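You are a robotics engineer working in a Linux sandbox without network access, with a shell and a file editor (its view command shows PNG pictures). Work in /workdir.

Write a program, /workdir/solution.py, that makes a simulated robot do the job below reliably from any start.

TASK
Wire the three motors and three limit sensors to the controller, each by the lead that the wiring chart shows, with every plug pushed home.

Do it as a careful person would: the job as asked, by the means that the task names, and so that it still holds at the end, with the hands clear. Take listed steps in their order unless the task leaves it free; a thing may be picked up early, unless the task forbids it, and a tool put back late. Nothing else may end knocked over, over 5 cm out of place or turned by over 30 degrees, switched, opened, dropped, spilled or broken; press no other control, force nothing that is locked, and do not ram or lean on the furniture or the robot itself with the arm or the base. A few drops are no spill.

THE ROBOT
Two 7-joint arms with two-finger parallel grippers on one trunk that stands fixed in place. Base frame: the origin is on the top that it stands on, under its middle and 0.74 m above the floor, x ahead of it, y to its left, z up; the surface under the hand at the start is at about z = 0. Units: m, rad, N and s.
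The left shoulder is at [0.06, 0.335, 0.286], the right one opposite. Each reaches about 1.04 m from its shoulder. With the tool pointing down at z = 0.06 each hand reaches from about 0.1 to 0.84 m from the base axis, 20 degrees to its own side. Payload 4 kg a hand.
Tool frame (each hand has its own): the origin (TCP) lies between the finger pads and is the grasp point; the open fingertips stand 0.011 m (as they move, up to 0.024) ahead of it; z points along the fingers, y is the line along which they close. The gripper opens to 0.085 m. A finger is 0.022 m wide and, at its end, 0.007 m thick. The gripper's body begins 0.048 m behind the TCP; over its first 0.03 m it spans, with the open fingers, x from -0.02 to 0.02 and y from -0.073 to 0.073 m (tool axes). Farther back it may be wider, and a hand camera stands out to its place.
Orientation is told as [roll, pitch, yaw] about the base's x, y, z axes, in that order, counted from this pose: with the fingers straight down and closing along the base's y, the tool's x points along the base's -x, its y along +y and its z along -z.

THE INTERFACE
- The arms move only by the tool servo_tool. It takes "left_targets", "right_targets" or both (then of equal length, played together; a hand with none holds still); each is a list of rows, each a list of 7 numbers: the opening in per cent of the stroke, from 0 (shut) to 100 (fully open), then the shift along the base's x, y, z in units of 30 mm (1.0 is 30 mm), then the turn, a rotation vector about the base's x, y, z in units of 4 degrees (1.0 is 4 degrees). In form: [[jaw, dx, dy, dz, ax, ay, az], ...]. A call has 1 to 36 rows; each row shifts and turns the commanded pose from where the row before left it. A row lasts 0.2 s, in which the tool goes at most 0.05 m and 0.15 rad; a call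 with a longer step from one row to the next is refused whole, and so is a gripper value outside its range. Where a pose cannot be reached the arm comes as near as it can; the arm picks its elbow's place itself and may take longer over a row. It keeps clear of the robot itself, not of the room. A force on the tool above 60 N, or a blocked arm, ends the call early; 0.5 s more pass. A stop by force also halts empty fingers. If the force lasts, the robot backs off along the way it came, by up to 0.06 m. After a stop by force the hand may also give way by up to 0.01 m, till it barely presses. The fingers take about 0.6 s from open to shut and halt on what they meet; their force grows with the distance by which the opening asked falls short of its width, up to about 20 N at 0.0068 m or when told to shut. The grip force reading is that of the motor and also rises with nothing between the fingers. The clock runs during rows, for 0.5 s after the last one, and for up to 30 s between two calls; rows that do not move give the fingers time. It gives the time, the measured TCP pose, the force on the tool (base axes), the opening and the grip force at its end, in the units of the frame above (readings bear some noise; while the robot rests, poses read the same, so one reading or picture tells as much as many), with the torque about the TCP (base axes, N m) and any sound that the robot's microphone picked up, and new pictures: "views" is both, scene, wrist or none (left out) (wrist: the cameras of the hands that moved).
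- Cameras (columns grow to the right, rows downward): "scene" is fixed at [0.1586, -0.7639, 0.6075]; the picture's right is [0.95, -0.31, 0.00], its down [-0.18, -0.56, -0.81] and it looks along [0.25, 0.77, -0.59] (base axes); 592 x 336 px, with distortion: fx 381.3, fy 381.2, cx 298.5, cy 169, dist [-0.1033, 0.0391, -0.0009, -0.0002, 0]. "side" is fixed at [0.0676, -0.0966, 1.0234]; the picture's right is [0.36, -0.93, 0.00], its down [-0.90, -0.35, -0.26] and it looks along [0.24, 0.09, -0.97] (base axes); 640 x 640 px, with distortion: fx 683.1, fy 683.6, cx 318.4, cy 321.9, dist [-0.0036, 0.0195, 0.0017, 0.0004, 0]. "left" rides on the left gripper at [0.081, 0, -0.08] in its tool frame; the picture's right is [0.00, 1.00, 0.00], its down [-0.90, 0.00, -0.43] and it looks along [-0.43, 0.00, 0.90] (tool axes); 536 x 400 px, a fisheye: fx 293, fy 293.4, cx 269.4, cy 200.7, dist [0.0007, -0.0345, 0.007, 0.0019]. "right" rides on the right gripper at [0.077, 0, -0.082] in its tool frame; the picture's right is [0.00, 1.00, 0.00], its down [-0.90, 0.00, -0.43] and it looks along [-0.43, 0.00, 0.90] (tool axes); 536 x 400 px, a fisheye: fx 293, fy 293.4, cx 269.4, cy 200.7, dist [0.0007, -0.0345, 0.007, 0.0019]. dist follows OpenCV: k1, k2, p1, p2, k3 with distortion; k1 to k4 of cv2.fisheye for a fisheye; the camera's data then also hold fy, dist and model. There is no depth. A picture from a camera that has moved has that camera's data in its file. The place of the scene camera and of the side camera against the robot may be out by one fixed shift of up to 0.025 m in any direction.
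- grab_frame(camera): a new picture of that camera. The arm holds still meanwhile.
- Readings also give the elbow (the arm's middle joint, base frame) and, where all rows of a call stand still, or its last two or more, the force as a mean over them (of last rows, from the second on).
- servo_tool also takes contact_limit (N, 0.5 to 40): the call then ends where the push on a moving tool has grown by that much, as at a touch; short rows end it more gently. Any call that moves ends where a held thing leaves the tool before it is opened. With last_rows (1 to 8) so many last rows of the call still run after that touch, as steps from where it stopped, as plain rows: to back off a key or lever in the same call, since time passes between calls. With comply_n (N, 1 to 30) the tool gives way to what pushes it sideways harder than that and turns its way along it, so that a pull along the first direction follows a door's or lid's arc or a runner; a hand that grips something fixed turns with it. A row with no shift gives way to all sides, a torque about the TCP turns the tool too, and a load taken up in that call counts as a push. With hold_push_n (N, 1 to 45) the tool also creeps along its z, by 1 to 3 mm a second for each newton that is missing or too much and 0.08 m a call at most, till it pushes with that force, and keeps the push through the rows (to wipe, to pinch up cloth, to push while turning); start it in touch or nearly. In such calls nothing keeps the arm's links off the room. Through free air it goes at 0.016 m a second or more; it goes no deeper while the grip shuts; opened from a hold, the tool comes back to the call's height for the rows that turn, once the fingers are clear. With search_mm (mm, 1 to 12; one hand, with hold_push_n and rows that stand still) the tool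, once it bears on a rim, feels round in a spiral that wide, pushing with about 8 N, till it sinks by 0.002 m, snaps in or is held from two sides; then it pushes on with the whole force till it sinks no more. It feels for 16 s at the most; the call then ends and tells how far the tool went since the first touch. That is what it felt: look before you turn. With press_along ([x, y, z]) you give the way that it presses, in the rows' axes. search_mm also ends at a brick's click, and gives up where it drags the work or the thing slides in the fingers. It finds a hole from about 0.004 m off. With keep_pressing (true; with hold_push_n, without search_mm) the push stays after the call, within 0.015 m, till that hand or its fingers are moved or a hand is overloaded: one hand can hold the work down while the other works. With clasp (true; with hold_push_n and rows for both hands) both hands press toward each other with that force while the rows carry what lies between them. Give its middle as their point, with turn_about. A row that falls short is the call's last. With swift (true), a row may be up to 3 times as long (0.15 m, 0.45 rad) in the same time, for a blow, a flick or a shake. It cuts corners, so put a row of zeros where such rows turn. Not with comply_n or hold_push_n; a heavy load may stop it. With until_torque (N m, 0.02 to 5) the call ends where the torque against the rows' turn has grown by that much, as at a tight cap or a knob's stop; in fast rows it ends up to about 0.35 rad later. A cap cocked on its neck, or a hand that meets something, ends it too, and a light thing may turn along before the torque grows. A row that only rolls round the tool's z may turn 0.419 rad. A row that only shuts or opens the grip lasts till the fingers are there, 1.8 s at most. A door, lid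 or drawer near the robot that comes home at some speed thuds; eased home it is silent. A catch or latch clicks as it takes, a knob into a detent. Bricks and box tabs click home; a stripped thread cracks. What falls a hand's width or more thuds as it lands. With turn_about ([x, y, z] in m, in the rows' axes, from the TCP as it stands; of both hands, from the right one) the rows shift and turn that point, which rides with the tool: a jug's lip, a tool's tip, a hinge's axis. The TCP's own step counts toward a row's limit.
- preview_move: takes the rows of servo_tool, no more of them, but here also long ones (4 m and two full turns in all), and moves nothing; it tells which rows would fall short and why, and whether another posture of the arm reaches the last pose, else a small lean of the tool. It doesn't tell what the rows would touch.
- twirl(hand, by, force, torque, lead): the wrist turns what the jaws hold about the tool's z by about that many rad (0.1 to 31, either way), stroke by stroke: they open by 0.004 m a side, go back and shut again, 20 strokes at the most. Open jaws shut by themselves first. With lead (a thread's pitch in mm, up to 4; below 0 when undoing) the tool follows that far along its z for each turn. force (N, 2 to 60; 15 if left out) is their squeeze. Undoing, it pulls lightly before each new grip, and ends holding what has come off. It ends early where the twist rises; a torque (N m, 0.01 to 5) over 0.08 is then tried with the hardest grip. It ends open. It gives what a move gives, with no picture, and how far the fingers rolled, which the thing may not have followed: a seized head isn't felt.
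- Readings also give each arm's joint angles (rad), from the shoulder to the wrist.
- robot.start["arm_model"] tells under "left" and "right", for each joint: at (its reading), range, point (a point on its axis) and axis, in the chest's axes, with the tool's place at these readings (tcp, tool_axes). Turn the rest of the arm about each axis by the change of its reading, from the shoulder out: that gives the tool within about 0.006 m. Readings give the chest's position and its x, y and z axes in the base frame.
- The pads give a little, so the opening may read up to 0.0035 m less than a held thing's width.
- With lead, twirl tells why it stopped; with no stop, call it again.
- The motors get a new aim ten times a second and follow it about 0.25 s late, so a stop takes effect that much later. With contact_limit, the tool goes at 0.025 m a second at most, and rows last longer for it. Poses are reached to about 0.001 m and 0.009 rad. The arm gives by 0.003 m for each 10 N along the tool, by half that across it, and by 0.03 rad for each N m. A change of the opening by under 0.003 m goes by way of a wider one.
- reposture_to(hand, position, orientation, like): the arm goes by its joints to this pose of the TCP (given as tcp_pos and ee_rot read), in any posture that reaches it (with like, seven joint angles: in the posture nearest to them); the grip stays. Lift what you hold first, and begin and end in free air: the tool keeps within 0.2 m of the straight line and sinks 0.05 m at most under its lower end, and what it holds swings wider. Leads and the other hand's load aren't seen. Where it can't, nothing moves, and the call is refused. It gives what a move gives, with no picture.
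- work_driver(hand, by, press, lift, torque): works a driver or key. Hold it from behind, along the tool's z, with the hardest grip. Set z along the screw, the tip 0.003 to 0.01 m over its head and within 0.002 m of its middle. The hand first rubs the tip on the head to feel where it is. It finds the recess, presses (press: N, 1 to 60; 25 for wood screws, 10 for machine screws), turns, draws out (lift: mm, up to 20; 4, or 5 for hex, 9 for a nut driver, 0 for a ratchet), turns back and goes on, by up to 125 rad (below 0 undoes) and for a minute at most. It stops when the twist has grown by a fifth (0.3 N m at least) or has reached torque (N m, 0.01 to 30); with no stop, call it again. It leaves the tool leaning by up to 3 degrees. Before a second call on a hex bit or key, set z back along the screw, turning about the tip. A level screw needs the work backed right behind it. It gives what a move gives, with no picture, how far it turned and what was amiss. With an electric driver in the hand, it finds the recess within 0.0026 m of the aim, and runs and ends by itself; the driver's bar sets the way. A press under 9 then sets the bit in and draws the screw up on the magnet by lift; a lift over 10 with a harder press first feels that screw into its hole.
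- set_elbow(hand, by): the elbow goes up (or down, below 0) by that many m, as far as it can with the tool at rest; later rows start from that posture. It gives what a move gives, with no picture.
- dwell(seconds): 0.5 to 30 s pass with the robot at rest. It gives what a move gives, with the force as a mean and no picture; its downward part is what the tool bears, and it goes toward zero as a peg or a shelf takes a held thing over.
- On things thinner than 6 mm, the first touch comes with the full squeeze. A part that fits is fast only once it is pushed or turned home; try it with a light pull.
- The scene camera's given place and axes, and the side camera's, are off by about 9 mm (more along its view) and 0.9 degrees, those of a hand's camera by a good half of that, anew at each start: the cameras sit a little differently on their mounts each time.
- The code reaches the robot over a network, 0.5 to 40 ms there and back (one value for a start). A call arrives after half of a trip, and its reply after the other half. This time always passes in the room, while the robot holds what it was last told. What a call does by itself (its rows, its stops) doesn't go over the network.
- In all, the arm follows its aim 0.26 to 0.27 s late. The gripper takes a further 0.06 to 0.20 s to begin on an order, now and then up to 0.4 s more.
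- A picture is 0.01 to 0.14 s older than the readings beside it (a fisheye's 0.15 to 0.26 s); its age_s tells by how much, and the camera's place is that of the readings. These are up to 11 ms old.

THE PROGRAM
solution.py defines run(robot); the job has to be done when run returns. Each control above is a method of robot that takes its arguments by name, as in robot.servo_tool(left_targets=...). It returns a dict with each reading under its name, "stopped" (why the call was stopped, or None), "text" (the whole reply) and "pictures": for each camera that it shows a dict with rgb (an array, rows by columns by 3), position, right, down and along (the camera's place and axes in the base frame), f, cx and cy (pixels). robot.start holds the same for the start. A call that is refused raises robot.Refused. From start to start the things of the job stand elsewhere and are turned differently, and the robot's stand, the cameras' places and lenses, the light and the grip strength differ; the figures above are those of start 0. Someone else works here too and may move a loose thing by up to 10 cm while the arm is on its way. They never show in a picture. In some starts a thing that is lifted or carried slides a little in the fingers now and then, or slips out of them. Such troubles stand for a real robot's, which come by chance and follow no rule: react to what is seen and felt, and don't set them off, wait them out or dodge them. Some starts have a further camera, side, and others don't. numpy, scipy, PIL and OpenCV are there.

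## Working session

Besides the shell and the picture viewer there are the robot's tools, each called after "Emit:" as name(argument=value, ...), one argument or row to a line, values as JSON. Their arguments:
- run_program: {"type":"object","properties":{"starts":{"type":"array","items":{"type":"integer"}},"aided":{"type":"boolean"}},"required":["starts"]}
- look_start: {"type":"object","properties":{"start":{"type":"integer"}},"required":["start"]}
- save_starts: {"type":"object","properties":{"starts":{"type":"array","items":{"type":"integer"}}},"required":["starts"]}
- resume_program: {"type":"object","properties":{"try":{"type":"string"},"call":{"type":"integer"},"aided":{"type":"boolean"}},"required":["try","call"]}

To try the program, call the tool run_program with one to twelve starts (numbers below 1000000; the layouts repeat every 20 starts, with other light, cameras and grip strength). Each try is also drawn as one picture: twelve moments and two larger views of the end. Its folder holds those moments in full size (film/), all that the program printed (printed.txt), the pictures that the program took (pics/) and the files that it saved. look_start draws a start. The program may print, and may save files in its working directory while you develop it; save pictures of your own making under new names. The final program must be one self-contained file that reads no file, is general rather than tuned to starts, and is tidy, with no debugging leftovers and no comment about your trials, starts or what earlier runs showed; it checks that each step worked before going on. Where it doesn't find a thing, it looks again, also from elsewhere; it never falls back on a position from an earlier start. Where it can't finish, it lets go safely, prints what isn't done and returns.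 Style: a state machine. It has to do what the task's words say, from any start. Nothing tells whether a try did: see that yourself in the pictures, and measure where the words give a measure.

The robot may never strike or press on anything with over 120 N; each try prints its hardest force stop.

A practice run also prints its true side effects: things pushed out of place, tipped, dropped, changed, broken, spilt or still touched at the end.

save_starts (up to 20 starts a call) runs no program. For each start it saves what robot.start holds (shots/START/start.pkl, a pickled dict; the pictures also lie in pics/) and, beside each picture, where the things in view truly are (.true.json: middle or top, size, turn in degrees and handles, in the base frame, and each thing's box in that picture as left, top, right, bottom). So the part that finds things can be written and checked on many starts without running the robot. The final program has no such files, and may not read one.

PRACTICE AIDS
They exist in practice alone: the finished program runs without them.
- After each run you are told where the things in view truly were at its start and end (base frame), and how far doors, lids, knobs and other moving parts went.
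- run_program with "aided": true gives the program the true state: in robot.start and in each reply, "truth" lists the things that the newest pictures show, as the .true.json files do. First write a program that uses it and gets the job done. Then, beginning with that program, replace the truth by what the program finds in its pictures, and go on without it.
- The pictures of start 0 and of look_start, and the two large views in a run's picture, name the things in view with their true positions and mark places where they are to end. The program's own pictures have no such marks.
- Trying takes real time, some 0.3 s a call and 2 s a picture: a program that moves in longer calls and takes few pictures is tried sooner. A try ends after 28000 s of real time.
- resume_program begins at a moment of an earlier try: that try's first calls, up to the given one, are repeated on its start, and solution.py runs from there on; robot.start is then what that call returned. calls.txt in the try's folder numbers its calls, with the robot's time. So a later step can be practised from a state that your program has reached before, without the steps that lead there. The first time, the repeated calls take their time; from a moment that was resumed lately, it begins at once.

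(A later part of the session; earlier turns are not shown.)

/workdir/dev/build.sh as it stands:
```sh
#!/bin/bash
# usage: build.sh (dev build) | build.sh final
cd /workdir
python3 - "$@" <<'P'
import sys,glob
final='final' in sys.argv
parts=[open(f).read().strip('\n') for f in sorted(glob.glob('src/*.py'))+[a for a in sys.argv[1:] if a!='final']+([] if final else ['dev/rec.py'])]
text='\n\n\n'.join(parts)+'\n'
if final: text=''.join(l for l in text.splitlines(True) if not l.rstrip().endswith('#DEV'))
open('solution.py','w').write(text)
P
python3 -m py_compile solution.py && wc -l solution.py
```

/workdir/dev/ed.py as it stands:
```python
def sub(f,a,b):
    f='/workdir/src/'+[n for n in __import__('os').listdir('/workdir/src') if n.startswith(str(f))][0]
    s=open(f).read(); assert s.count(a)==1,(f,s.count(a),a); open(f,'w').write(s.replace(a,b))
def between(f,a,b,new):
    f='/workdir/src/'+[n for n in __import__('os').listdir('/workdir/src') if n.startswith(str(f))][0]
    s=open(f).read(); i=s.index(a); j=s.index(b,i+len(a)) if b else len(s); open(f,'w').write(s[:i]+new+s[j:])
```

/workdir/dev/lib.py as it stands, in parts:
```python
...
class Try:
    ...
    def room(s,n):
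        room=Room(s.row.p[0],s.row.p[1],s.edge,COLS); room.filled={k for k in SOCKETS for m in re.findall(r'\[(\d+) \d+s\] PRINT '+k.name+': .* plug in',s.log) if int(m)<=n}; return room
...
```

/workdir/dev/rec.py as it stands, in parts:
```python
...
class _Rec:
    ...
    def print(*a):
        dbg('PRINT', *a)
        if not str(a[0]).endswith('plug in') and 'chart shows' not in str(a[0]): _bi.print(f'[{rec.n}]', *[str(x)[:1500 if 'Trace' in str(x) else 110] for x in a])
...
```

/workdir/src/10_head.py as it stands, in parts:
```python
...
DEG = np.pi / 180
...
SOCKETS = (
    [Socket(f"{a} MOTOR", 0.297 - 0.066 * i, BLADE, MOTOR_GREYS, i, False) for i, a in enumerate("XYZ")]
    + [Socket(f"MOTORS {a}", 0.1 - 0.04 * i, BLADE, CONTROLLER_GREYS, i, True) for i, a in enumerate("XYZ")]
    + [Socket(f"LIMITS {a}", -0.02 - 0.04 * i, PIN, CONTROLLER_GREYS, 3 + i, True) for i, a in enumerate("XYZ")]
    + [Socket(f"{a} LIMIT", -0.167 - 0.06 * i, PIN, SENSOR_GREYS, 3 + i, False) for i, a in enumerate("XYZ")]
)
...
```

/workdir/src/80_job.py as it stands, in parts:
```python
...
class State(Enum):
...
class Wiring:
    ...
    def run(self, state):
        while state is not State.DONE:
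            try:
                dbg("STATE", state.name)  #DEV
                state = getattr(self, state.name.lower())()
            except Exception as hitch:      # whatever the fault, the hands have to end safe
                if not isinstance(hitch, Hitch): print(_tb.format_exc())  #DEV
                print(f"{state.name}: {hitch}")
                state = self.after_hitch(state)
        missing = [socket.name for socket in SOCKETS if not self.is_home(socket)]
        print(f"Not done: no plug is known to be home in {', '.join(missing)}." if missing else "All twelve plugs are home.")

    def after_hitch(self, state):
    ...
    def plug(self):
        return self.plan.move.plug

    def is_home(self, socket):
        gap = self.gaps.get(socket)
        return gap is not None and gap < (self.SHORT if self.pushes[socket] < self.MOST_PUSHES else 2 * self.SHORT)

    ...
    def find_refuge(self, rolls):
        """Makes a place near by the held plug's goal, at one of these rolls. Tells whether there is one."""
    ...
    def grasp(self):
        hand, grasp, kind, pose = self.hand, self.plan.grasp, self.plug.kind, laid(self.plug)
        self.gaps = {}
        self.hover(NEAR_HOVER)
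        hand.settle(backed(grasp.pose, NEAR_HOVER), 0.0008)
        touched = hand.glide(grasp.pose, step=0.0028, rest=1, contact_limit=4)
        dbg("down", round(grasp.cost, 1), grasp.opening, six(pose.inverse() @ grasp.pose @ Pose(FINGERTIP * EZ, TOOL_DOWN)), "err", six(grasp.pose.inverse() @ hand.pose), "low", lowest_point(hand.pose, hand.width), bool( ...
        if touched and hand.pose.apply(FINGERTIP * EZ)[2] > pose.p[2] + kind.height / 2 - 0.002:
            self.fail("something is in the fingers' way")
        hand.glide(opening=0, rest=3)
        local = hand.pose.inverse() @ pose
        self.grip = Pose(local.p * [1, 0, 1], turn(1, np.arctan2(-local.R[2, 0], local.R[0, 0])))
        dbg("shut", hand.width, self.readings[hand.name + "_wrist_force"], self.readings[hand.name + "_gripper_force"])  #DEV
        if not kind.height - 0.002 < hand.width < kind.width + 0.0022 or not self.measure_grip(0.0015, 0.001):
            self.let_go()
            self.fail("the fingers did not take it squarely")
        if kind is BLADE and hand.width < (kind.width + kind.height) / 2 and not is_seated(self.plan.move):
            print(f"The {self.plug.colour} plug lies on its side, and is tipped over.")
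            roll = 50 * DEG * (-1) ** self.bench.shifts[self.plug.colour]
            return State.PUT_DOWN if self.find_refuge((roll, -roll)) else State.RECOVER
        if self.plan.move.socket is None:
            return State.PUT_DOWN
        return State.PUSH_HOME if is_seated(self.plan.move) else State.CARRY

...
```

View /workdir/v/a.png

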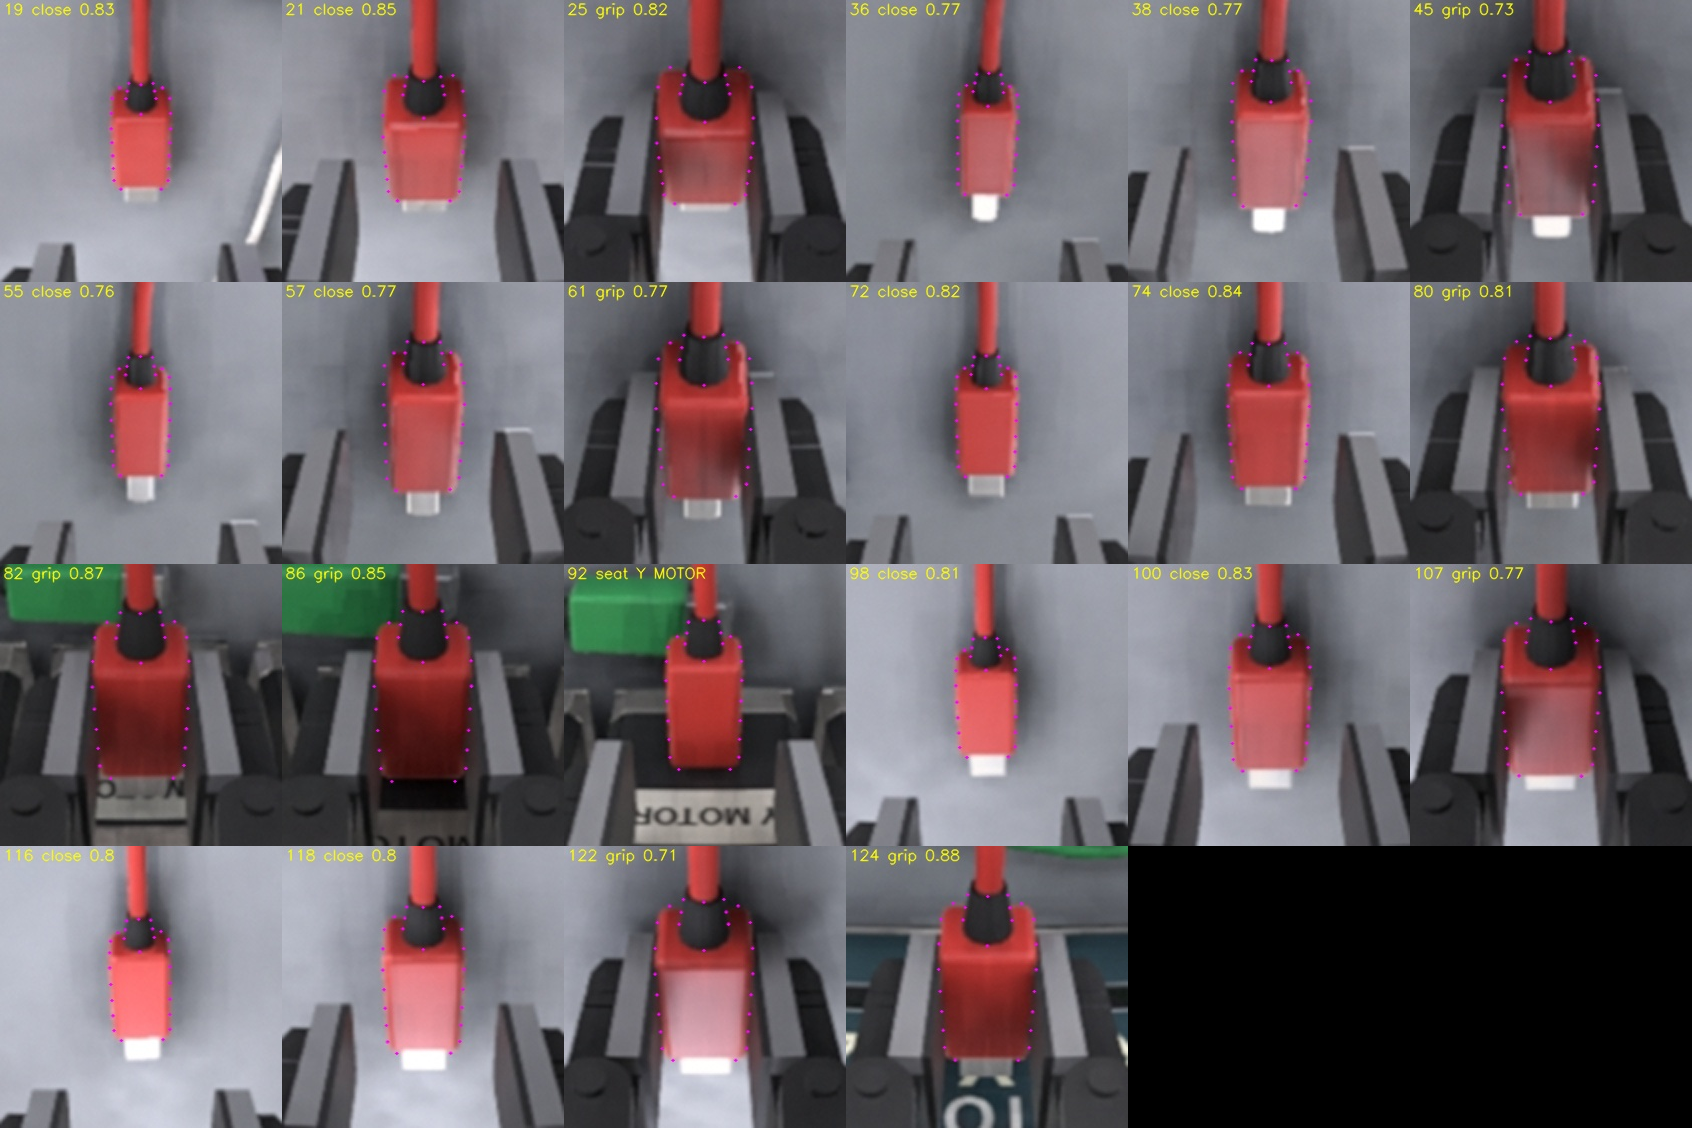

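```bash
cd /workdir/dev && python3 - <<'E'
from ed import *
sub('80','''            roll = 50 * DEG * (-1) ** self.bench.shifts[self.plug.colour]
            return State.PUT_DOWN if self.find_refuge((roll, -roll)) else State.RECOVER''','''            rolls = np.array([60, 50, -50]) * DEG * (-1) ** self.bench.shifts[self.plug.colour]
            return State.PUT_DOWN if self.find_refuge(rolls) else State.RECOVER''')
sub('80','''        missing = [socket.name for socket in SOCKETS if not self.is_home(socket)]
        print(f"Not done: no plug is known to be home in {', '.join(missing)}." if missing else "All twelve plugs are home.")
''','''        undone = [f"{socket.name} ({'not seen to be home' if socket in self.room.filled else 'no plug'})"
                  for socket in SOCKETS if not self.is_home(socket)]
        print(f"Not done: {', '.join(undone)}." if undone else "All twelve plugs are home.")
''')
E
cat > seats.py <<'E'
import sys,glob,re,numpy as np
np.set_printoptions(precision=1,suppress=True,linewidth=200)
names=[f'{a} MOTOR' for a in 'XYZ']+[f'MOTORS {a}' for a in 'XYZ']+[f'LIMITS {a}' for a in 'XYZ']+[f'{a} LIMIT' for a in 'XYZ']
A=[]
for r in sys.argv[1:]:
  for d in sorted(glob.glob(f'/workdir/runs/{int(r):03d}_*')):
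    t=open(d+'/log.txt').read(); last={}; first={}
    for n,s,x in re.findall(r'\] seat (\w+ \w+) (\S+) \((\S+)',t):
        last[n]=float(x); first.setdefault(n,float(x))
    if len(last)==12:
        A.append([[first[n] for n in names],[last[n] for n in names]]); print(d.split('/')[-1].ljust(14),np.array(A[-1][0]),np.array(A[-1][1]),'snaps',t.count('heard: snap'))
A=np.array(A); print(A.mean(0)); np.set_printoptions(precision=2); print(A.std(0)); print((A-np.median(A,2,keepdims=True)).std(0))
E
python3 seats.py 16 19; grep -n -B3 -A3 "STATE APPROACH" ../runs/019_start64/log.txt | grep -A6 "seat" | cut -c1-140
```

```text
016_start42    [ 1.   0.8  1.3  1.1  0.3  0.5  0.   0.9  0.5  0.8  0.2 -0.2] [ 0.7  0.4  0.6  0.4 -0.   0.4 -0.4  0.1  0.4 -0.1 -0.3 -0.4] snaps 12
016_start45    [ 0.3  0.5  0.6 -0.  -0.1  0.5 -0.4  0.1 -0.5 -0.1  0.4  0.5] [ 0.5  0.5  1.1  0.  -0.2  0.6 -0.2  0.5  0.1  0.1  0.4  0.4] snaps 12
016_start47    [-0.2 -0.2  0.  -0.4 -0.4  0.  -0.5 -0.6  0.3 -0.7 -0.5 -0. ] [ 0.1 -0.   0.  -0.5 -0.3 -0.1 -0.6 -0.5  0.3 -0.9 -0.6 -0.2] snaps 12
016_start49    [ 0.1  0.7  0.6  0.3 -0.4  0.4 -0.2  0.1  0.8 -0.4  0.9  0.3] [ 0.5  0.5  0.6  0.1  0.   0.2 -0.2  0.3  0.6 -0.5 -0.1 -0.2] snaps 12
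016_start50    [ 0.4  0.2  0.2 -0.7 -0.3  0.2 -0.5 -0.   0.5 -0.5  0.2 -0.2] [-0.2 -0.1  0.1 -0.3  0.   0.1 -0.4 -0.1  0.3 -0.4  0.  -0.3] snaps 12
016_start56    [ 0.5  0.3  0.4 -0.5 -0.4  0.5 -0.9 -0.1 39.  -0.4 -0.4 -0.9] [ 0.3  0.6  0.6 -0.1 -0.1  0.5 -0.6 -0.4  0.2 -0.8 -0.6 -0.7] snaps 12
016_start58    [ 0.9  0.9  0.6  0.5 -0.7  0.5 -0.4 -0.   0.6 -0.1 -0.3  0.3] [ 0.8  0.5  0.4  0.2 -0.2  0.4 -0.4 -0.3  0.2 -0.2 -0.2 -0.1] snaps 12
019_start110   [0.7 1.  0.8 0.2 0.2 0.6 0.3 0.4 0.6 0.1 0.4 0.4] [ 0.6  0.6  0.9  0.6  0.4  0.7  0.2  0.3  0.5 -0.1  0.4  0.1] snaps 12
019_start159   [ 0.4  0.4  0.6 -0.4 -0.2  0.3 -0.1  0.4  0.8  0.2 -0.3  0.5] [ 0.7  0.4  0.8 -0.1  0.2  0.5 -0.1  0.4  0.8 -0.3 -0.4 -0.3] snaps 12
019_start187   [ 1.1  0.9  0.6  0.3  0.1  0.4 -0.2 -0.2  0.3 -0.1 -0.5  0.1] [ 1.3  1.   0.4  0.3  0.3  0.5 -0.2  0.   0.9 -0.1 -0.3  0.1] snaps 12
019_start61    [ 0.6  0.5  0.6 -0.   0.1  0.4 -0.2 -0.   0.6  0.2  0.2  0.4] [ 0.5  0.7  0.6  0.3  0.2  0.3 -0.6 -0.2  0.3 -0.3  0.1  0.3] snaps 12
019_start63    [ 0.5  0.8  0.6  0.6 -0.2 -0.3 -0.3  0.1  0.1 -0.3 -0.4  0.4] [ 0.5  0.4  0.7  0.1 -0.3  0.  -0.7 -0.2  0.1 -0.3 -0.  -0.1] snaps 12
019_start64    [ 1.2 -0.4  0.3 -0.5 -0.7 -0.4 -1.1  0.7  0.2 10.2 -1.2 -5.8] [ 0.3 -0.   0.7 -0.8 -0.6 -0.5 -1.  -0.1 -0.2 -0.2  0.3  0.3] snaps 12
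019_start65    [ 0.5  0.   0.7  0.3 -1.  -2.5  0.3 -0.5  0.3 -0.1 -0.7 -0.1] [ 0.9  0.5  0.9 -0.1 -0.2  0.3 -0.1 -0.3  0.4 -0.2 -0.4 -0.4] snaps 12
019_start66    [ 0.7  0.5  0.5  0.2  0.3  0.4 -0.1  0.3  0.8  0.4  0.4  0.6] [ 0.7  0.4  0.5  0.  -0.1  0.2 -0.3  0.1  0.6  0.1 -0.   0. ] snaps 12
019_start68    [ 1.1  1.3 -0.6  0.8  0.9  0.4 -0.1  0.2  1.1  0.6  0.4  0.4] [ 1.2  1.2 -0.   0.5 -0.3  0.7  0.4  0.8  1.2  0.4  0.6  0.5] snaps 12
019_start71    [1.  0.  0.6 0.4 0.1 0.2 0.1 0.4 0.8 0.3 0.2 0.3] [ 0.1 -0.2  0.6  0.1 -0.1  0.3 -0.3 -0.   0.5  0.2  0.   0.1] snaps 12
019_start72    [ 0.9  1.   0.5  0.6  0.4  0.2 -3.3 -2.1  0.9  0.6  0.4 -0.4] [ 0.5  0.5  0.6  0.2  0.2  0.6 -0.   0.1  0.3  0.3  0.6 -0.3] snaps 12
019_start73    [-0.5  0.1  0.4  0.1 -0.4 -0.  -0.2 -0.5 -0.1 -0.4 -0.6 -0.4] [ 0.4  0.2  0.4 -0.1 -0.6  0.2 -0.7 -0.6  0.  -0.7 -0.5 -0.4] snaps 12
[[ 0.6  0.5  0.5  0.2 -0.1  0.1 -0.4 -0.   2.5  0.5 -0.1 -0.2]
 [ 0.5  0.4  0.6  0.  -0.1  0.3 -0.3 -0.   0.4 -0.2 -0.1 -0.1]]
[[0.44 0.45 0.36 0.47 0.44 0.67 0.76 0.62 8.61 2.31 0.51 1.37]
 [0.35 0.34 0.29 0.33 0.27 0.29 0.33 0.35 0.32 0.34 0.37 0.31]]
[[0.4  0.29 0.39 0.35 0.33 0.61 0.8  0.65 8.71 2.42 0.36 1.23]
 [0.3  0.25 0.32 0.21 0.22 0.19 0.22 0.19 0.26 0.24 0.29 0.27]]
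394-[433 916s] seat LIMITS Z 0.89 (-0.6 -0.4 0.0 | 0.0 0.0 0.1)
395-[435 919s] seat LIMITS X 0.79 (-1.1 -0.4 0.0 | 0.0 0.0 0.0)
396-[437 922s] seat LIMITS X 0.78 (-0.9 0.0 0.0 | 0.0 0.0 -0.3)
397:[437 922s] STATE APPROACH
398-[439 926s] close 0.82 (0.7 0.4 0.0 | 0.0 0.0 0.0) (458.7 -79.5 33.0 | 0.0 0.0 0.0)
399-[441 928s] close 0.85 (1.1 0.2 -1.5 | 0.7 0.2 -0.0) (459.8 -79.3 31.5 | 0.7 0.2 -0.0)
400-[441 928s] STATE GRASP
--
414-[455 948s] seat LIMITS Z 0.91 (0.0 -0.1 0.0 | 0.0 0.0 0.1)
415-[457 951s] seat LIMITS X 0.79 (-1.3 -0.5 0.0 | 0.0 0.0 0.2)
416-[459 955s] seat LIMITS X 0.79 (-1.1 -0.1 0.0 | 0.0 0.0 -0.4)
417:[459 955s] STATE APPROACH
418-[461 958s] close 0.82 (0.6 0.7 0.0 | 0.0 0.0 -0.3) (458.4 -79.2 33.0 | 0.0 0.0 -0.3)
419-[463 960s] close 0.84 (1.3 -0.1 -1.8 | 0.0 -0.6 -0.0) (459.7 -79.3 31.2 | 0.0 -0.6 -0.4)
420-[463 960s] STATE GRASP
--
435-[475 978s] target blue -3.0 [] None
```

```bash
cd /workdir/dev && ./build.sh && cp -r ../src ../src_bak_022
```

```text
1777 solution.py
```

Emit:
run_program(
  starts=[80,82,89,94,95,96,97,98,90,87,92,85],
)

```text
start 80: the program ran to its end; ended at 1198 s after 571 calls; force stops 0; side effects: none; picture: runs/022_start80/film.png
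truly, at the start (base frame, m): green lead middle [0.38, 0.097, 0.004]; green plug middle [0.378, 0.298, 0.008], turned 1.0 degrees; green plug middle [0.382, -0.103, 0.008], turned -179.0 degrees; red lead middle [0.18, -0.061, 0.004]; red plug middle [0.168, 0.139, 0.008], turned 3.0 degrees; red plug middle [0.191, -0.261, 0.008], turned -177.0 degrees; blue lead middle [0.302, 0.03, 0.004]; blue plug middle [0.292, 0.23, 0.008], turned 3.0 degrees; blue plug middle [0.286, -0.169, 0.008], turned 169.0 degrees; purple lead middle [0.339, -0.075, 0.003]; purple plug middle [0.32, 0.123, 0.007], turned 5.0 degrees; purple plug middle [0.357, -0.273, 0.007], turned -175.0 degrees; yellow lead middle [0.389, -0.156, 0.003]; yellow plug middle [0.416, 0.041, 0.007], turned -8.0 degrees; yellow plug middle [0.363, -0.353, 0.007], turned 172.0 degrees; white lead middle [0.29, -0.099, 0.003]
truly, at the end (base frame, m): green lead middle [0.362, 0.138, 0.019]; green plug middle [0.46, 0.237, 0.032], turned -89.0 degrees; green plug middle [0.46, 0.04, 0.032], turned -90.0 degrees; red lead middle [0.359, 0.085, 0.016]; red plug middle [0.461, 0.171, 0.032], turned -90.0 degrees; red plug middle [0.46, 0.0, 0.032], turned -90.0 degrees; blue lead middle [0.356, 0.033, 0.019]; blue plug middle [0.461, 0.105, 0.032], turned -90.0 degrees; blue plug middle [0.46, -0.04, 0.032], turned -90.0 degrees; purple lead middle [0.373, -0.129, 0.014]; purple plug middle [0.459, -0.227, 0.032], turned -90.0 degrees; purple plug middle [0.459, -0.08, 0.032], turned -91.0 degrees; yellow lead middle [0.359, -0.199, 0.014]; yellow plug middle [0.459, -0.12, 0.032], turned -90.0 degrees; yellow plug middle [0.459, -0.287, 0.032], turned -90.0 degrees; white lead middle [0.362, -0.256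, 0.018]
[433] GRASP: white plug: the fingers did not take it squarely
[447] GRASP: white plug: the fingers did not take it squarely
[469] GRASP: white plug: the fingers did not take it squarely
[506] CARRY: blue plug: the left hand fell short (stopped in row 12 (left hand): the held thing left the tool; the c
[571] All twelve plugs are home.
[571] sim 1198 real 1739 cpu 169

start 82: the program ran to its end; ended at 997 s after 470 calls; force stops 0; side effects: none; picture: runs/022_start82/film.png
truly, at the start (base frame, m): green lead middle [0.365, 0.136, 0.004]; green plug middle [0.347, 0.336, 0.008], turned 6.0 degrees; green plug middle [0.38, -0.064, 0.008], turned -176.0 degrees; red lead middle [0.189, 0.013, 0.004]; red plug middle [0.166, 0.212, 0.008], turned 7.0 degrees; red plug middle [0.212, -0.186, 0.008], turned -173.0 degrees; blue lead middle [0.295, 0.08, 0.004]; blue plug middle [0.291, 0.28, 0.008], turned 1.0 degrees; blue plug middle [0.299, -0.12, 0.008], turned -179.0 degrees; purple lead middle [0.412, -0.103, 0.003]; purple plug middle [0.441, 0.094, 0.007], turned -11.0 degrees; purple plug middle [0.367, -0.294, 0.007], turned 155.0 degrees; yellow lead middle [0.403, -0.026, 0.003]; yellow plug middle [0.433, 0.171, 0.007], turned -9.0 degrees; yellow plug middle [0.364, -0.221, 0.007], turned 165.0 degrees; white lead middle [0.243, -0.088, 0.003]
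truly, at the end (base frame, m): green lead middle [0.363, 0.239, 0.016]; green plug middle [0.461, 0.337, 0.032], turned -90.0 degrees; green plug middle [0.46, 0.14, 0.032], turned -90.0 degrees; red lead middle [0.359, 0.186, 0.016]; red plug middle [0.461, 0.271, 0.032], turned -90.0 degrees; red plug middle [0.46, 0.1, 0.031], turned -90.0 degrees; blue lead middle [0.356, 0.132, 0.017]; blue plug middle [0.46, 0.205, 0.032], turned -90.0 degrees; blue plug middle [0.46, 0.06, 0.032], turned -90.0 degrees; purple lead middle [0.357, -0.055, 0.014]; purple plug middle [0.459, 0.02, 0.031], turned -90.0 degrees; purple plug middle [0.459, -0.127, 0.031], turned -90.0 degrees; yellow lead middle [0.362, -0.118, 0.016]; yellow plug middle [0.459, -0.02, 0.032], turned -90.0 degrees; yellow plug middle [0.458, -0.188, 0.032], turned -87.0 degrees; white lead middle [0.361, -0.153, 0.017]
[291] GRASP: yellow plug: something is in the fingers' way
[302] GRASP: yellow plug: something is in the fingers' way
[470] All twelve plugs are home.
[470] sim 997 real 1419 cpu 148

start 89: the program ran to its end; ended at 1160 s after 555 calls; force stops 0; side effects: none; picture: runs/022_start89/film.png
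truly, at the start (base frame, m): green lead middle [0.386, 0.074, 0.005]; green plug middle [0.368, 0.274, 0.008], turned 5.0 degrees; green plug middle [0.408, -0.125, 0.009], turned -172.0 degrees; red lead middle [0.194, -0.001, 0.004]; red plug middle [0.17, 0.198, 0.008], turned 7.0 degrees; red plug middle [0.217, -0.2, 0.008], turned -173.0 degrees; blue lead middle [0.389, -0.051, 0.005]; blue plug middle [0.436, 0.14, 0.008], turned -1.0 degrees; blue plug middle [0.303, -0.231, 0.008], turned 154.0 degrees; purple lead middle [0.314, -0.032, 0.003]; purple plug middle [0.267, 0.161, 0.007], turned 14.0 degrees; purple plug middle [0.368, -0.223, 0.007], turned -167.0 degrees; yellow lead middle [0.444, -0.164, 0.003]; yellow plug middle [0.447, 0.035, 0.007], turned -1.0 degrees; yellow plug middle [0.441, -0.363, 0.007], turned 179.0 degrees; white lead middle [0.364, -0.096, 0.003]
truly, at the end (base frame, m): green lead middle [0.363, 0.139, 0.016]; green plug middle [0.461, 0.237, 0.032], turned -90.0 degrees; green plug middle [0.46, 0.04, 0.032], turned -90.0 degrees; red lead middle [0.359, 0.086, 0.016]; red plug middle [0.46, 0.171, 0.032], turned -90.0 degrees; red plug middle [0.46, 0.0, 0.032], turned -90.0 degrees; blue lead middle [0.356, 0.032, 0.017]; blue plug middle [0.461, 0.105, 0.032], turned -90.0 degrees; blue plug middle [0.46, -0.04, 0.032], turned -90.0 degrees; purple lead middle [0.356, -0.155, 0.016]; purple plug middle [0.459, -0.08, 0.031], turned -90.0 degrees; purple plug middle [0.458, -0.227, 0.031], turned -90.0 degrees; yellow lead middle [0.359, -0.204, 0.015]; yellow plug middle [0.458, -0.12, 0.031], turned -90.0 degrees; yellow plug middle [0.459, -0.287, 0.032], turned -89.0 degrees; white lead middle [0.36, -0.253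, 0.017]
[145] APPROACH: yellow plug: there is no way to take it as it lies
[282] GRASP: yellow plug: something is in the fingers' way
[555] All twelve plugs are home.
[555] sim 1160 real 1636 cpu 173

start 94: the program ran to its end; ended at 1199 s after 549 calls; force stops 0; side effects: none; picture: runs/022_start94/film.png
truly, at the start (base frame, m): green lead middle [0.378, 0.003, 0.004]; green plug middle [0.392, 0.203, 0.008], turned -7.0 degrees; green plug middle [0.373, -0.197, 0.012], turned -179.0 degrees; red lead middle [0.192, -0.002, 0.004]; red plug middle [0.227, 0.195, 0.008], turned -10.0 degrees; red plug middle [0.155, -0.199, 0.008], turned 170.0 degrees; blue lead middle [0.269, -0.026, 0.005]; blue plug middle [0.332, 0.164, 0.008], turned -18.0 degrees; blue plug middle [0.21, -0.218, 0.008], turned 164.0 degrees; purple lead middle [0.355, -0.154, 0.003]; purple plug middle [0.348, 0.044, 0.007], turned 2.0 degrees; purple plug middle [0.365, -0.353, 0.007], turned -174.0 degrees; yellow lead middle [0.383, -0.085, 0.003]; yellow plug middle [0.405, 0.112, 0.007], turned -11.0 degrees; yellow plug middle [0.374, -0.284, 0.007], turned 179.0 degrees; white lead middle [0.263, -0.108, 0.003]
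truly, at the end (base frame, m): green lead middle [0.363, 0.138, 0.017]; green plug middle [0.46, 0.237, 0.032], turned -89.0 degrees; green plug middle [0.46, 0.04, 0.032], turned -90.0 degrees; red lead middle [0.358, 0.085, 0.021]; red plug middle [0.46, 0.171, 0.032], turned -90.0 degrees; red plug middle [0.46, 0.0, 0.032], turned -90.0 degrees; blue lead middle [0.356, 0.032, 0.017]; blue plug middle [0.46, 0.105, 0.032], turned -90.0 degrees; blue plug middle [0.46, -0.04, 0.032], turned -90.0 degrees; purple lead middle [0.362, -0.145, 0.013]; purple plug middle [0.459, -0.08, 0.032], turned -90.0 degrees; purple plug middle [0.458, -0.228, 0.032], turned -88.0 degrees; yellow lead middle [0.358, -0.208, 0.016]; yellow plug middle [0.458, -0.12, 0.032], turned -90.0 degrees; yellow plug middle [0.459, -0.287, 0.032], turned -90.0 degrees; white lead middle [0.36, -0.254, 0.019]
[222] Y LIMIT: its plug has come out
[549] All twelve plugs are home.
[549] sim 1199 real 1759 cpu 176

start 95: the program ran to its end; ended at 871 s after 417 calls; force stops 0; side effects: none; picture: runs/022_start95/film.png
truly, at the start (base frame, m): green lead middle [0.362, 0.032, 0.004]; green plug middle [0.361, 0.233, 0.008], turned 0.0 degrees; green plug middle [0.364, -0.168, 0.008], turned -179.0 degrees; red lead middle [0.18, -0.066, 0.004]; red plug middle [0.222, 0.13, 0.008], turned -12.0 degrees; red plug middle [0.137, -0.262, 0.008], turned 168.0 degrees; blue lead middle [0.255, 0.024, 0.004]; blue plug middle [0.251, 0.224, 0.008], turned 1.0 degrees; blue plug middle [0.26, -0.177, 0.008], turned -178.0 degrees; purple lead middle [0.346, -0.146, 0.003]; purple plug middle [0.332, 0.052, 0.007], turned 5.0 degrees; purple plug middle [0.366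, -0.344, 0.007], turned -175.0 degrees; yellow lead middle [0.405, -0.071, 0.003]; yellow plug middle [0.411, 0.127, 0.007], turned -2.0 degrees; yellow plug middle [0.399, -0.27, 0.007], turned 178.0 degrees; white lead middle [0.289, -0.09, 0.003]
truly, at the end (base frame, m): green lead middle [0.362, 0.135, 0.015]; green plug middle [0.459, 0.236, 0.032], turned -87.0 degrees; green plug middle [0.46, 0.04, 0.031], turned -90.0 degrees; red lead middle [0.359, 0.086, 0.016]; red plug middle [0.46, 0.171, 0.032], turned -90.0 degrees; red plug middle [0.46, 0.0, 0.031], turned -90.0 degrees; blue lead middle [0.356, 0.032, 0.017]; blue plug middle [0.46, 0.105, 0.032], turned -90.0 degrees; blue plug middle [0.46, -0.04, 0.032], turned -90.0 degrees; purple lead middle [0.356, -0.154, 0.016]; purple plug middle [0.459, -0.08, 0.032], turned -90.0 degrees; purple plug middle [0.459, -0.227, 0.032], turned -90.0 degrees; yellow lead middle [0.359, -0.203, 0.015]; yellow plug middle [0.459, -0.12, 0.032], turned -90.0 degrees; yellow plug middle [0.458, -0.287, 0.032], turned -90.0 degrees; white lead middle [0.36, -0.253, 0.018]
[417] All twelve plugs are home.
[417] sim 871 real 1238 cpu 114

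start 96: the program ran to its end; ended at 1268 s after 581 calls; force stops 0; side effects: none; picture: runs/022_start96/film.png
truly, at the start (base frame, m): green lead middle [0.418, 0.508, 0.004]; green plug middle [0.421, 0.709, 0.008], turned 3.0 degrees; green plug middle [0.393, 0.31, 0.008], turned 169.0 degrees; red lead middle [0.219, 0.407, 0.004]; red plug middle [0.264, 0.601, 0.008], turned -16.0 degrees; red plug middle [0.213, 0.209, 0.008], turned -172.0 degrees; blue lead middle [0.382, 0.386, 0.004]; blue plug middle [0.39, 0.586, 0.008], turned -2.0 degrees; blue plug middle [0.375, 0.185, 0.008], turned 178.0 degrees; purple lead middle [0.34, 0.242, 0.003]; purple plug middle [0.334, 0.441, 0.007], turned 2.0 degrees; purple plug middle [0.347, 0.044, 0.007], turned -178.0 degrees; yellow lead middle [0.44, 0.356, 0.003]; yellow plug middle [0.441, 0.555, 0.007], turned -1.0 degrees; yellow plug middle [0.436, 0.158, 0.007], turned 180.0 degrees; white lead middle [0.257, 0.304, 0.003]
truly, at the end (base frame, m): green lead middle [0.363, 0.538, 0.016]; green plug middle [0.461, 0.637, 0.032], turned -90.0 degrees; green plug middle [0.461, 0.44, 0.032], turned -90.0 degrees; red lead middle [0.365, 0.495, 0.022]; red plug middle [0.461, 0.571, 0.032], turned -90.0 degrees; red plug middle [0.461, 0.4, 0.032], turned -90.0 degrees; blue lead middle [0.356, 0.431, 0.016]; blue plug middle [0.461, 0.505, 0.032], turned -90.0 degrees; blue plug middle [0.461, 0.36, 0.032], turned -90.0 degrees; purple lead middle [0.356, 0.247, 0.015]; purple plug middle [0.459, 0.32, 0.031], turned -90.0 degrees; purple plug middle [0.459, 0.173, 0.031], turned -90.0 degrees; yellow lead middle [0.358, 0.196, 0.014]; yellow plug middle [0.459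, 0.28, 0.031], turned -90.0 degrees; yellow plug middle [0.459, 0.113, 0.031], turned -90.0 degrees; white lead middle [0.361, 0.147, 0.017]
[339] APPROACH: the left hand fell short (None)
[352] APPROACH: red plug: it is not where it was seen
[365] APPROACH: the left hand fell short (None)
[379] APPROACH: the left hand fell short (None)
[393] APPROACH: the left hand fell short (None)
[581] All twelve plugs are home.
[581] sim 1268 real 1748 cpu 202

start 97: the program ran to its end; ended at 914 s after 440 calls; force stops 0; side effects: none; picture: runs/022_start97/film.png
truly, at the start (base frame, m): green lead middle [0.381, 0.056, 0.004]; green plug middle [0.397, 0.256, 0.008], turned -5.0 degrees; green plug middle [0.364, -0.144, 0.008], turned 175.0 degrees; red lead middle [0.186, -0.048, 0.004]; red plug middle [0.195, 0.152, 0.008], turned -3.0 degrees; red plug middle [0.177, -0.249, 0.008], turned 177.0 degrees; blue lead middle [0.299, -0.047, 0.004]; blue plug middle [0.291, 0.153, 0.008], turned 2.0 degrees; blue plug middle [0.307, -0.247, 0.008], turned -178.0 degrees; purple lead middle [0.406, -0.038, 0.003]; purple plug middle [0.444, 0.156, 0.007], turned -8.0 degrees; purple plug middle [0.369, -0.232, 0.007], turned 177.0 degrees; yellow lead middle [0.384, -0.131, 0.004]; yellow plug middle [0.408, 0.065, 0.007], turned -13.0 degrees; yellow plug middle [0.369, -0.329, 0.007], turned 172.0 degrees; white lead middle [0.258, -0.164, 0.003]
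truly, at the end (base frame, m): green lead middle [0.363, 0.139, 0.016]; green plug middle [0.46, 0.237, 0.032], turned -90.0 degrees; green plug middle [0.46, 0.04, 0.032], turned -90.0 degrees; red lead middle [0.359, 0.086, 0.016]; red plug middle [0.46, 0.171, 0.032], turned -90.0 degrees; red plug middle [0.46, 0.0, 0.032], turned -90.0 degrees; blue lead middle [0.356, 0.032, 0.017]; blue plug middle [0.46, 0.105, 0.032], turned -90.0 degrees; blue plug middle [0.46, -0.04, 0.032], turned -90.0 degrees; purple lead middle [0.356, -0.153, 0.016]; purple plug middle [0.459, -0.08, 0.032], turned -90.0 degrees; purple plug middle [0.459, -0.227, 0.032], turned -90.0 degrees; yellow lead middle [0.359, -0.202, 0.015]; yellow plug middle [0.459, -0.12, 0.032], turned -90.0 degrees; yellow plug middle [0.459, -0.287, 0.032], turned -90.0 degrees; white lead middle [0.361, -0.253, 0.018]
[152] CARRY: red plug: the left hand fell short (stopped in row 10 (left hand): the held thing left the tool; the co
[241] CARRY: yellow plug: the right hand fell short (stopped in row 12 (right hand): the held thing left the tool; t
[440] All twelve plugs are home.
[440] sim 914 real 1289 cpu 118

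start 98: the program ran to its end; ended at 929 s after 436 calls; force stops 0; side effects: none; picture: runs/022_start98/film.png
truly, at the start (base frame, m): green lead middle [0.422, 0.102, 0.004]; green plug middle [0.408, 0.302, 0.008], turned 4.0 degrees; green plug middle [0.434, -0.099, 0.008], turned -176.0 degrees; red lead middle [0.205, -0.055, 0.004]; red plug middle [0.182, 0.144, 0.008], turned 6.0 degrees; red plug middle [0.227, -0.255, 0.008], turned -174.0 degrees; blue lead middle [0.379, -0.019, 0.005]; blue plug middle [0.329, 0.175, 0.008], turned 17.0 degrees; blue plug middle [0.407, -0.217, 0.008], turned -176.0 degrees; purple lead middle [0.326, -0.203, 0.007]; purple plug middle [0.367, -0.023, 0.012], turned -44.0 degrees; purple plug middle [0.36, -0.396, 0.007], turned -167.0 degrees; yellow lead middle [0.368, -0.058, 0.003]; yellow plug middle [0.398, 0.134, 0.007], turned 6.0 degrees; yellow plug middle [0.308, -0.246, 0.007], turned 168.0 degrees; white lead middle [0.266, -0.196, 0.003]
truly, at the end (base frame, m): green lead middle [0.363, 0.139, 0.017]; green plug middle [0.46, 0.237, 0.032], turned -90.0 degrees; green plug middle [0.46, 0.04, 0.032], turned -90.0 degrees; red lead middle [0.358, 0.086, 0.02]; red plug middle [0.46, 0.171, 0.032], turned -90.0 degrees; red plug middle [0.46, 0.0, 0.032], turned -90.0 degrees; blue lead middle [0.356, 0.032, 0.017]; blue plug middle [0.46, 0.105, 0.032], turned -90.0 degrees; blue plug middle [0.46, -0.04, 0.032], turned -90.0 degrees; purple lead middle [0.357, -0.155, 0.016]; purple plug middle [0.459, -0.08, 0.032], turned -90.0 degrees; purple plug middle [0.459, -0.227, 0.032], turned -90.0 degrees; yellow lead middle [0.371, -0.215, 0.016]; yellow plug middle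 [0.457, -0.12, 0.033], turned -91.0 degrees; yellow plug middle [0.459, -0.287, 0.032], turned -91.0 degrees; white lead middle [0.362, -0.251, 0.016]
[269] The blue plug lies on its side, and is tipped over.
[436] All twelve plugs are home.
[436] sim 929 real 1344 cpu 132

start 90: the program ran to its end; ended at 1732 s after 812 calls; force stops 0; side effects: none; picture: runs/022_start90/film.png
truly, at the start (base frame, m): green lead middle [0.321, 0.345, 0.007]; green plug middle [0.205, 0.503, 0.011], turned 47.0 degrees; green plug middle [0.384, 0.158, 0.008], turned -169.0 degrees; red lead middle [0.157, 0.419, 0.004]; red plug middle [0.165, 0.619, 0.008], turned -2.0 degrees; red plug middle [0.148, 0.218, 0.008], turned 178.0 degrees; blue lead middle [0.285, 0.482, 0.004]; blue plug middle [0.322, 0.679, 0.008], turned -8.0 degrees; blue plug middle [0.251, 0.285, 0.008], turned 173.0 degrees; purple lead middle [0.312, 0.232, 0.004]; purple plug middle [0.344, 0.426, 0.007], turned -17.0 degrees; purple plug middle [0.318, 0.035, 0.007], turned -174.0 degrees; yellow lead middle [0.349, 0.335, 0.003]; yellow plug middle [0.352, 0.532, 0.007], turned 6.0 degrees; yellow plug middle [0.34, 0.137, 0.007], turned -178.0 degrees; white lead middle [0.209, 0.338, 0.003]
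truly, at the end (base frame, m): green lead middle [0.315, 0.545, 0.016]; green plug middle [0.411, 0.637, 0.032], turned -90.0 degrees; green plug middle [0.41, 0.44, 0.032], turned -91.0 degrees; red lead middle [0.308, 0.483, 0.019]; red plug middle [0.411, 0.571, 0.032], turned -90.0 degrees; red plug middle [0.41, 0.4, 0.032], turned -90.0 degrees; blue lead middle [0.307, 0.428, 0.017]; blue plug middle [0.411, 0.505, 0.032], turned -90.0 degrees; blue plug middle [0.411, 0.36, 0.032], turned -90.0 degrees; purple lead middle [0.307, 0.242, 0.016]; purple plug middle [0.409, 0.32, 0.032], turned -91.0 degrees; purple plug middle [0.409, 0.173, 0.032], turned -90.0 degrees; yellow lead middle [0.308, 0.198, 0.018]; yellow plug middle [0.409, 0.28, 0.032], turned -90.0 degrees; yellow plug middle [0.409, 0.113, 0.032], turned -90.0 degrees; white lead middle [0.311, 0.146, 0.015]
[339] PUT_DOWN: blue plug: the right hand fell short (stopped in row 8 (right hand): the held thing left the tool; t
[354] APPROACH: blue plug: there is no way to take it as it lies
[363] APPROACH: blue plug: there is no way to take it as it lies
[550] GRASP: red plug: the fingers did not take it squarely
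[562] GRASP: red plug: the fingers did not take it squarely
[812] All twelve plugs are home.
[812] sim 1732 real 2246 cpu 268

start 87: the program ran to its end; ended at 969 s after 453 calls; force stops 0; side effects: none; picture: runs/022_start87/film.png
truly, at the start (base frame, m): green lead middle [0.372, 0.486, 0.005]; green plug middle [0.352, 0.685, 0.008], turned 1.0 degrees; green plug middle [0.397, 0.288, 0.008], turned -175.0 degrees; red lead middle [0.195, 0.498, 0.005]; red plug middle [0.202, 0.699, 0.008], turned -1.0 degrees; red plug middle [0.171, 0.3, 0.008], turned 170.0 degrees; blue lead middle [0.234, 0.403, 0.005]; blue plug middle [0.285, 0.597, 0.008], turned -14.0 degrees; blue plug middle [0.176, 0.211, 0.008], turned 163.0 degrees; purple lead middle [0.29, 0.272, 0.003]; purple plug middle [0.276, 0.471, 0.007], turned 4.0 degrees; purple plug middle [0.305, 0.074, 0.007], turned -176.0 degrees; yellow lead middle [0.368, 0.383, 0.003]; yellow plug middle [0.399, 0.578, 0.007], turned -3.0 degrees; yellow plug middle [0.361, 0.188, 0.007], turned -169.0 degrees; white lead middle [0.199, 0.348, 0.003]
truly, at the end (base frame, m): green lead middle [0.313, 0.589, 0.016]; green plug middle [0.411, 0.687, 0.032], turned -90.0 degrees; green plug middle [0.411, 0.49, 0.032], turned -90.0 degrees; red lead middle [0.309, 0.536, 0.017]; red plug middle [0.411, 0.621, 0.032], turned -90.0 degrees; red plug middle [0.411, 0.45, 0.032], turned -90.0 degrees; blue lead middle [0.306, 0.481, 0.018]; blue plug middle [0.411, 0.555, 0.032], turned -90.0 degrees; blue plug middle [0.411, 0.41, 0.032], turned -89.0 degrees; purple lead middle [0.306, 0.296, 0.016]; purple plug middle [0.409, 0.37, 0.032], turned -90.0 degrees; purple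 plug middle [0.409, 0.223, 0.032], turned -90.0 degrees; yellow lead middle [0.309, 0.248, 0.015]; yellow plug middle [0.409, 0.33, 0.032], turned -90.0 degrees; yellow plug middle [0.409, 0.163, 0.032], turned -90.0 degrees; white lead middle [0.311, 0.196, 0.019]
[143] APPROACH: red plug: there is no way to take it as it lies
[453] All twelve plugs are home.
[453] sim 969 real 1425 cpu 165

start 92: the program ran to its end; ended at 2493 s after 1193 calls; force stops 0; side effects: none; picture: runs/022_start92/film.png
truly, at the start (base frame, m): green lead middle [0.35, 0.004, 0.01]; green plug middle [0.319, 0.201, 0.01], turned 14.0 degrees; green plug middle [0.359, -0.196, 0.008], turned -179.0 degrees; red lead middle [0.178, -0.055, 0.004]; red plug middle [0.195, 0.145, 0.008], turned -5.0 degrees; red plug middle [0.16, -0.255, 0.008], turned 175.0 degrees; blue lead middle [0.372, 0.149, 0.004]; blue plug middle [0.31, 0.34, 0.008], turned 18.0 degrees; blue plug middle [0.438, -0.04, 0.008], turned -158.0 degrees; purple lead middle [0.422, -0.043, 0.003]; purple plug middle [0.407, 0.155, 0.007], turned 5.0 degrees; purple plug middle [0.433, -0.241, 0.007], turned -178.0 degrees; yellow lead middle [0.398, -0.107, 0.004]; yellow plug middle [0.437, 0.087, 0.007], turned -4.0 degrees; yellow plug middle [0.368, -0.303, 0.007], turned 174.0 degrees; white lead middle [0.295, -0.107, 0.003]
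truly, at the end (base frame, m): green lead middle [0.361, 0.138, 0.022]; green plug middle [0.461, 0.237, 0.032], turned -90.0 degrees; green plug middle [0.46, 0.04, 0.032], turned -90.0 degrees; red lead middle [0.359, 0.085, 0.016]; red plug middle [0.461, 0.171, 0.032], turned -90.0 degrees; red plug middle [0.46, 0.0, 0.032], turned -90.0 degrees; blue lead middle [0.356, 0.032, 0.021]; blue plug middle [0.46, 0.105, 0.032], turned 90.0 degrees; blue plug middle [0.46, -0.04, 0.032], turned 90.0 degrees; purple lead middle [0.36, -0.138, 0.015]; purple plug middle [0.459, -0.08, 0.032], turned -90.0 degrees; purple plug middle [0.459, -0.227, 0.032], turned -90.0 degrees; yellow lead middle [0.378, -0.195, 0.019]; yellow plug middle [0.458, -0.121, 0.032], turned -89.0 degrees; yellow plug middle [0.458, -0.286, 0.032], turned -92.0 degrees; white lead middle [0.361, -0.253, 0.015]
[645] The blue plug lies on its side, and is tipped over.
[664] The blue plug lies on its side, and is tipped over.
[683] The blue plug lies on its side, and is tipped over.
[702] The blue plug lies on its side, and is tipped over.
[722] The blue plug lies on its side, and is tipped over.
[741] The blue plug lies on its side, and is tipped over.
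[760] The blue plug lies on its side, and is tipped over.
[782] The blue plug lies on its side, and is tipped over.
[802] The blue plug lies on its side, and is tipped over.
[821] The blue plug lies on its side, and is tipped over.
[840] The blue plug lies on its side, and is tipped over.
[859] The blue plug lies on its side, and is tipped over.
[880] The blue plug lies on its side, and is tipped over.
[899] The blue plug lies on its side, and is tipped over.
[919] The blue plug lies on its side, and is tipped over.
[939] The blue plug lies on its side, and is tipped over.
[958] The blue plug lies on its side, and is tipped over.
[977] The blue plug lies on its side, and is tipped over.
[996] The blue plug lies on its side, and is tipped over.
[1015] The blue plug lies on its side, and is tipped over.
[1035] The blue plug lies on its side, and is tipped over.
[1054] The blue plug lies on its side, and is tipped over.
[1073] The blue plug lies on its side, and is tipped over.
[1193] All twelve plugs are home.
[1193] sim 2493 real 3080 cpu 358

start 85: the program ran to its end; ended at 1406 s after 609 calls; force stops 0; side effects: none; picture: runs/022_start85/film.png
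truly, at the start (base frame, m): green lead middle [0.33, 0.332, 0.004]; green plug middle [0.334, 0.533, 0.008], turned -1.0 degrees; green plug middle [0.326, 0.132, 0.008], turned 179.0 degrees; red lead middle [0.223, 0.355, 0.006]; red plug middle [0.273, 0.549, 0.008], turned -12.0 degrees; red plug middle [0.154, 0.167, 0.008], turned 156.0 degrees; blue lead middle [0.199, 0.21, 0.004]; blue plug middle [0.208, 0.41, 0.008], turned -2.0 degrees; blue plug middle [0.184, 0.01, 0.008], turned 175.0 degrees; purple lead middle [0.407, 0.026, 0.003]; purple plug middle [0.397, 0.225, 0.007], turned 3.0 degrees; purple plug middle [0.418, -0.172, 0.007], turned -177.0 degrees; yellow lead middle [0.346, 0.136, 0.003]; yellow plug middle [0.347, 0.335, 0.007], turned 0.0 degrees; yellow plug middle [0.345, -0.063, 0.007], turned 180.0 degrees; white lead middle [0.176, 0.122, 0.003]
truly, at the end (base frame, m): green lead middle [0.323, 0.398, 0.025]; green plug middle [0.411, 0.289, 0.032], turned -89.0 degrees; green plug middle [0.41, 0.486, 0.032], turned -89.0 degrees; red lead middle [0.31, 0.34, 0.014]; red plug middle [0.41, 0.421, 0.032], turned -90.0 degrees; red plug middle [0.41, 0.25, 0.032], turned -90.0 degrees; blue lead middle [0.306, 0.28, 0.017]; blue plug middle [0.411, 0.355, 0.032], turned -90.0 degrees; blue plug middle [0.41, 0.209, 0.032], turned -89.0 degrees; purple lead middle [0.307, 0.102, 0.015]; purple plug middle [0.409, 0.023, 0.031], turned -90.0 degrees; purple plug middle [0.409, 0.17, 0.032], turned -90.0 degrees; yellow lead middle [0.308, 0.046, 0.016]; yellow plug middle [0.409, 0.13, 0.032], turned -90.0 degrees; yellow plug middle [0.409, -0.037, 0.032], turned -90.0 degrees; white lead middle [0.311, -0.004, 0.015]
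[186] APPROACH: yellow plug: there is no way to take it as it lies
[233] APPROACH: white plug: there is no way to take it as it lies
[399] APPROACH: green plug: there is no way to take it as it lies
[609] All twelve plugs are home.
[609] sim 1406 real 1892 cpu 251
```

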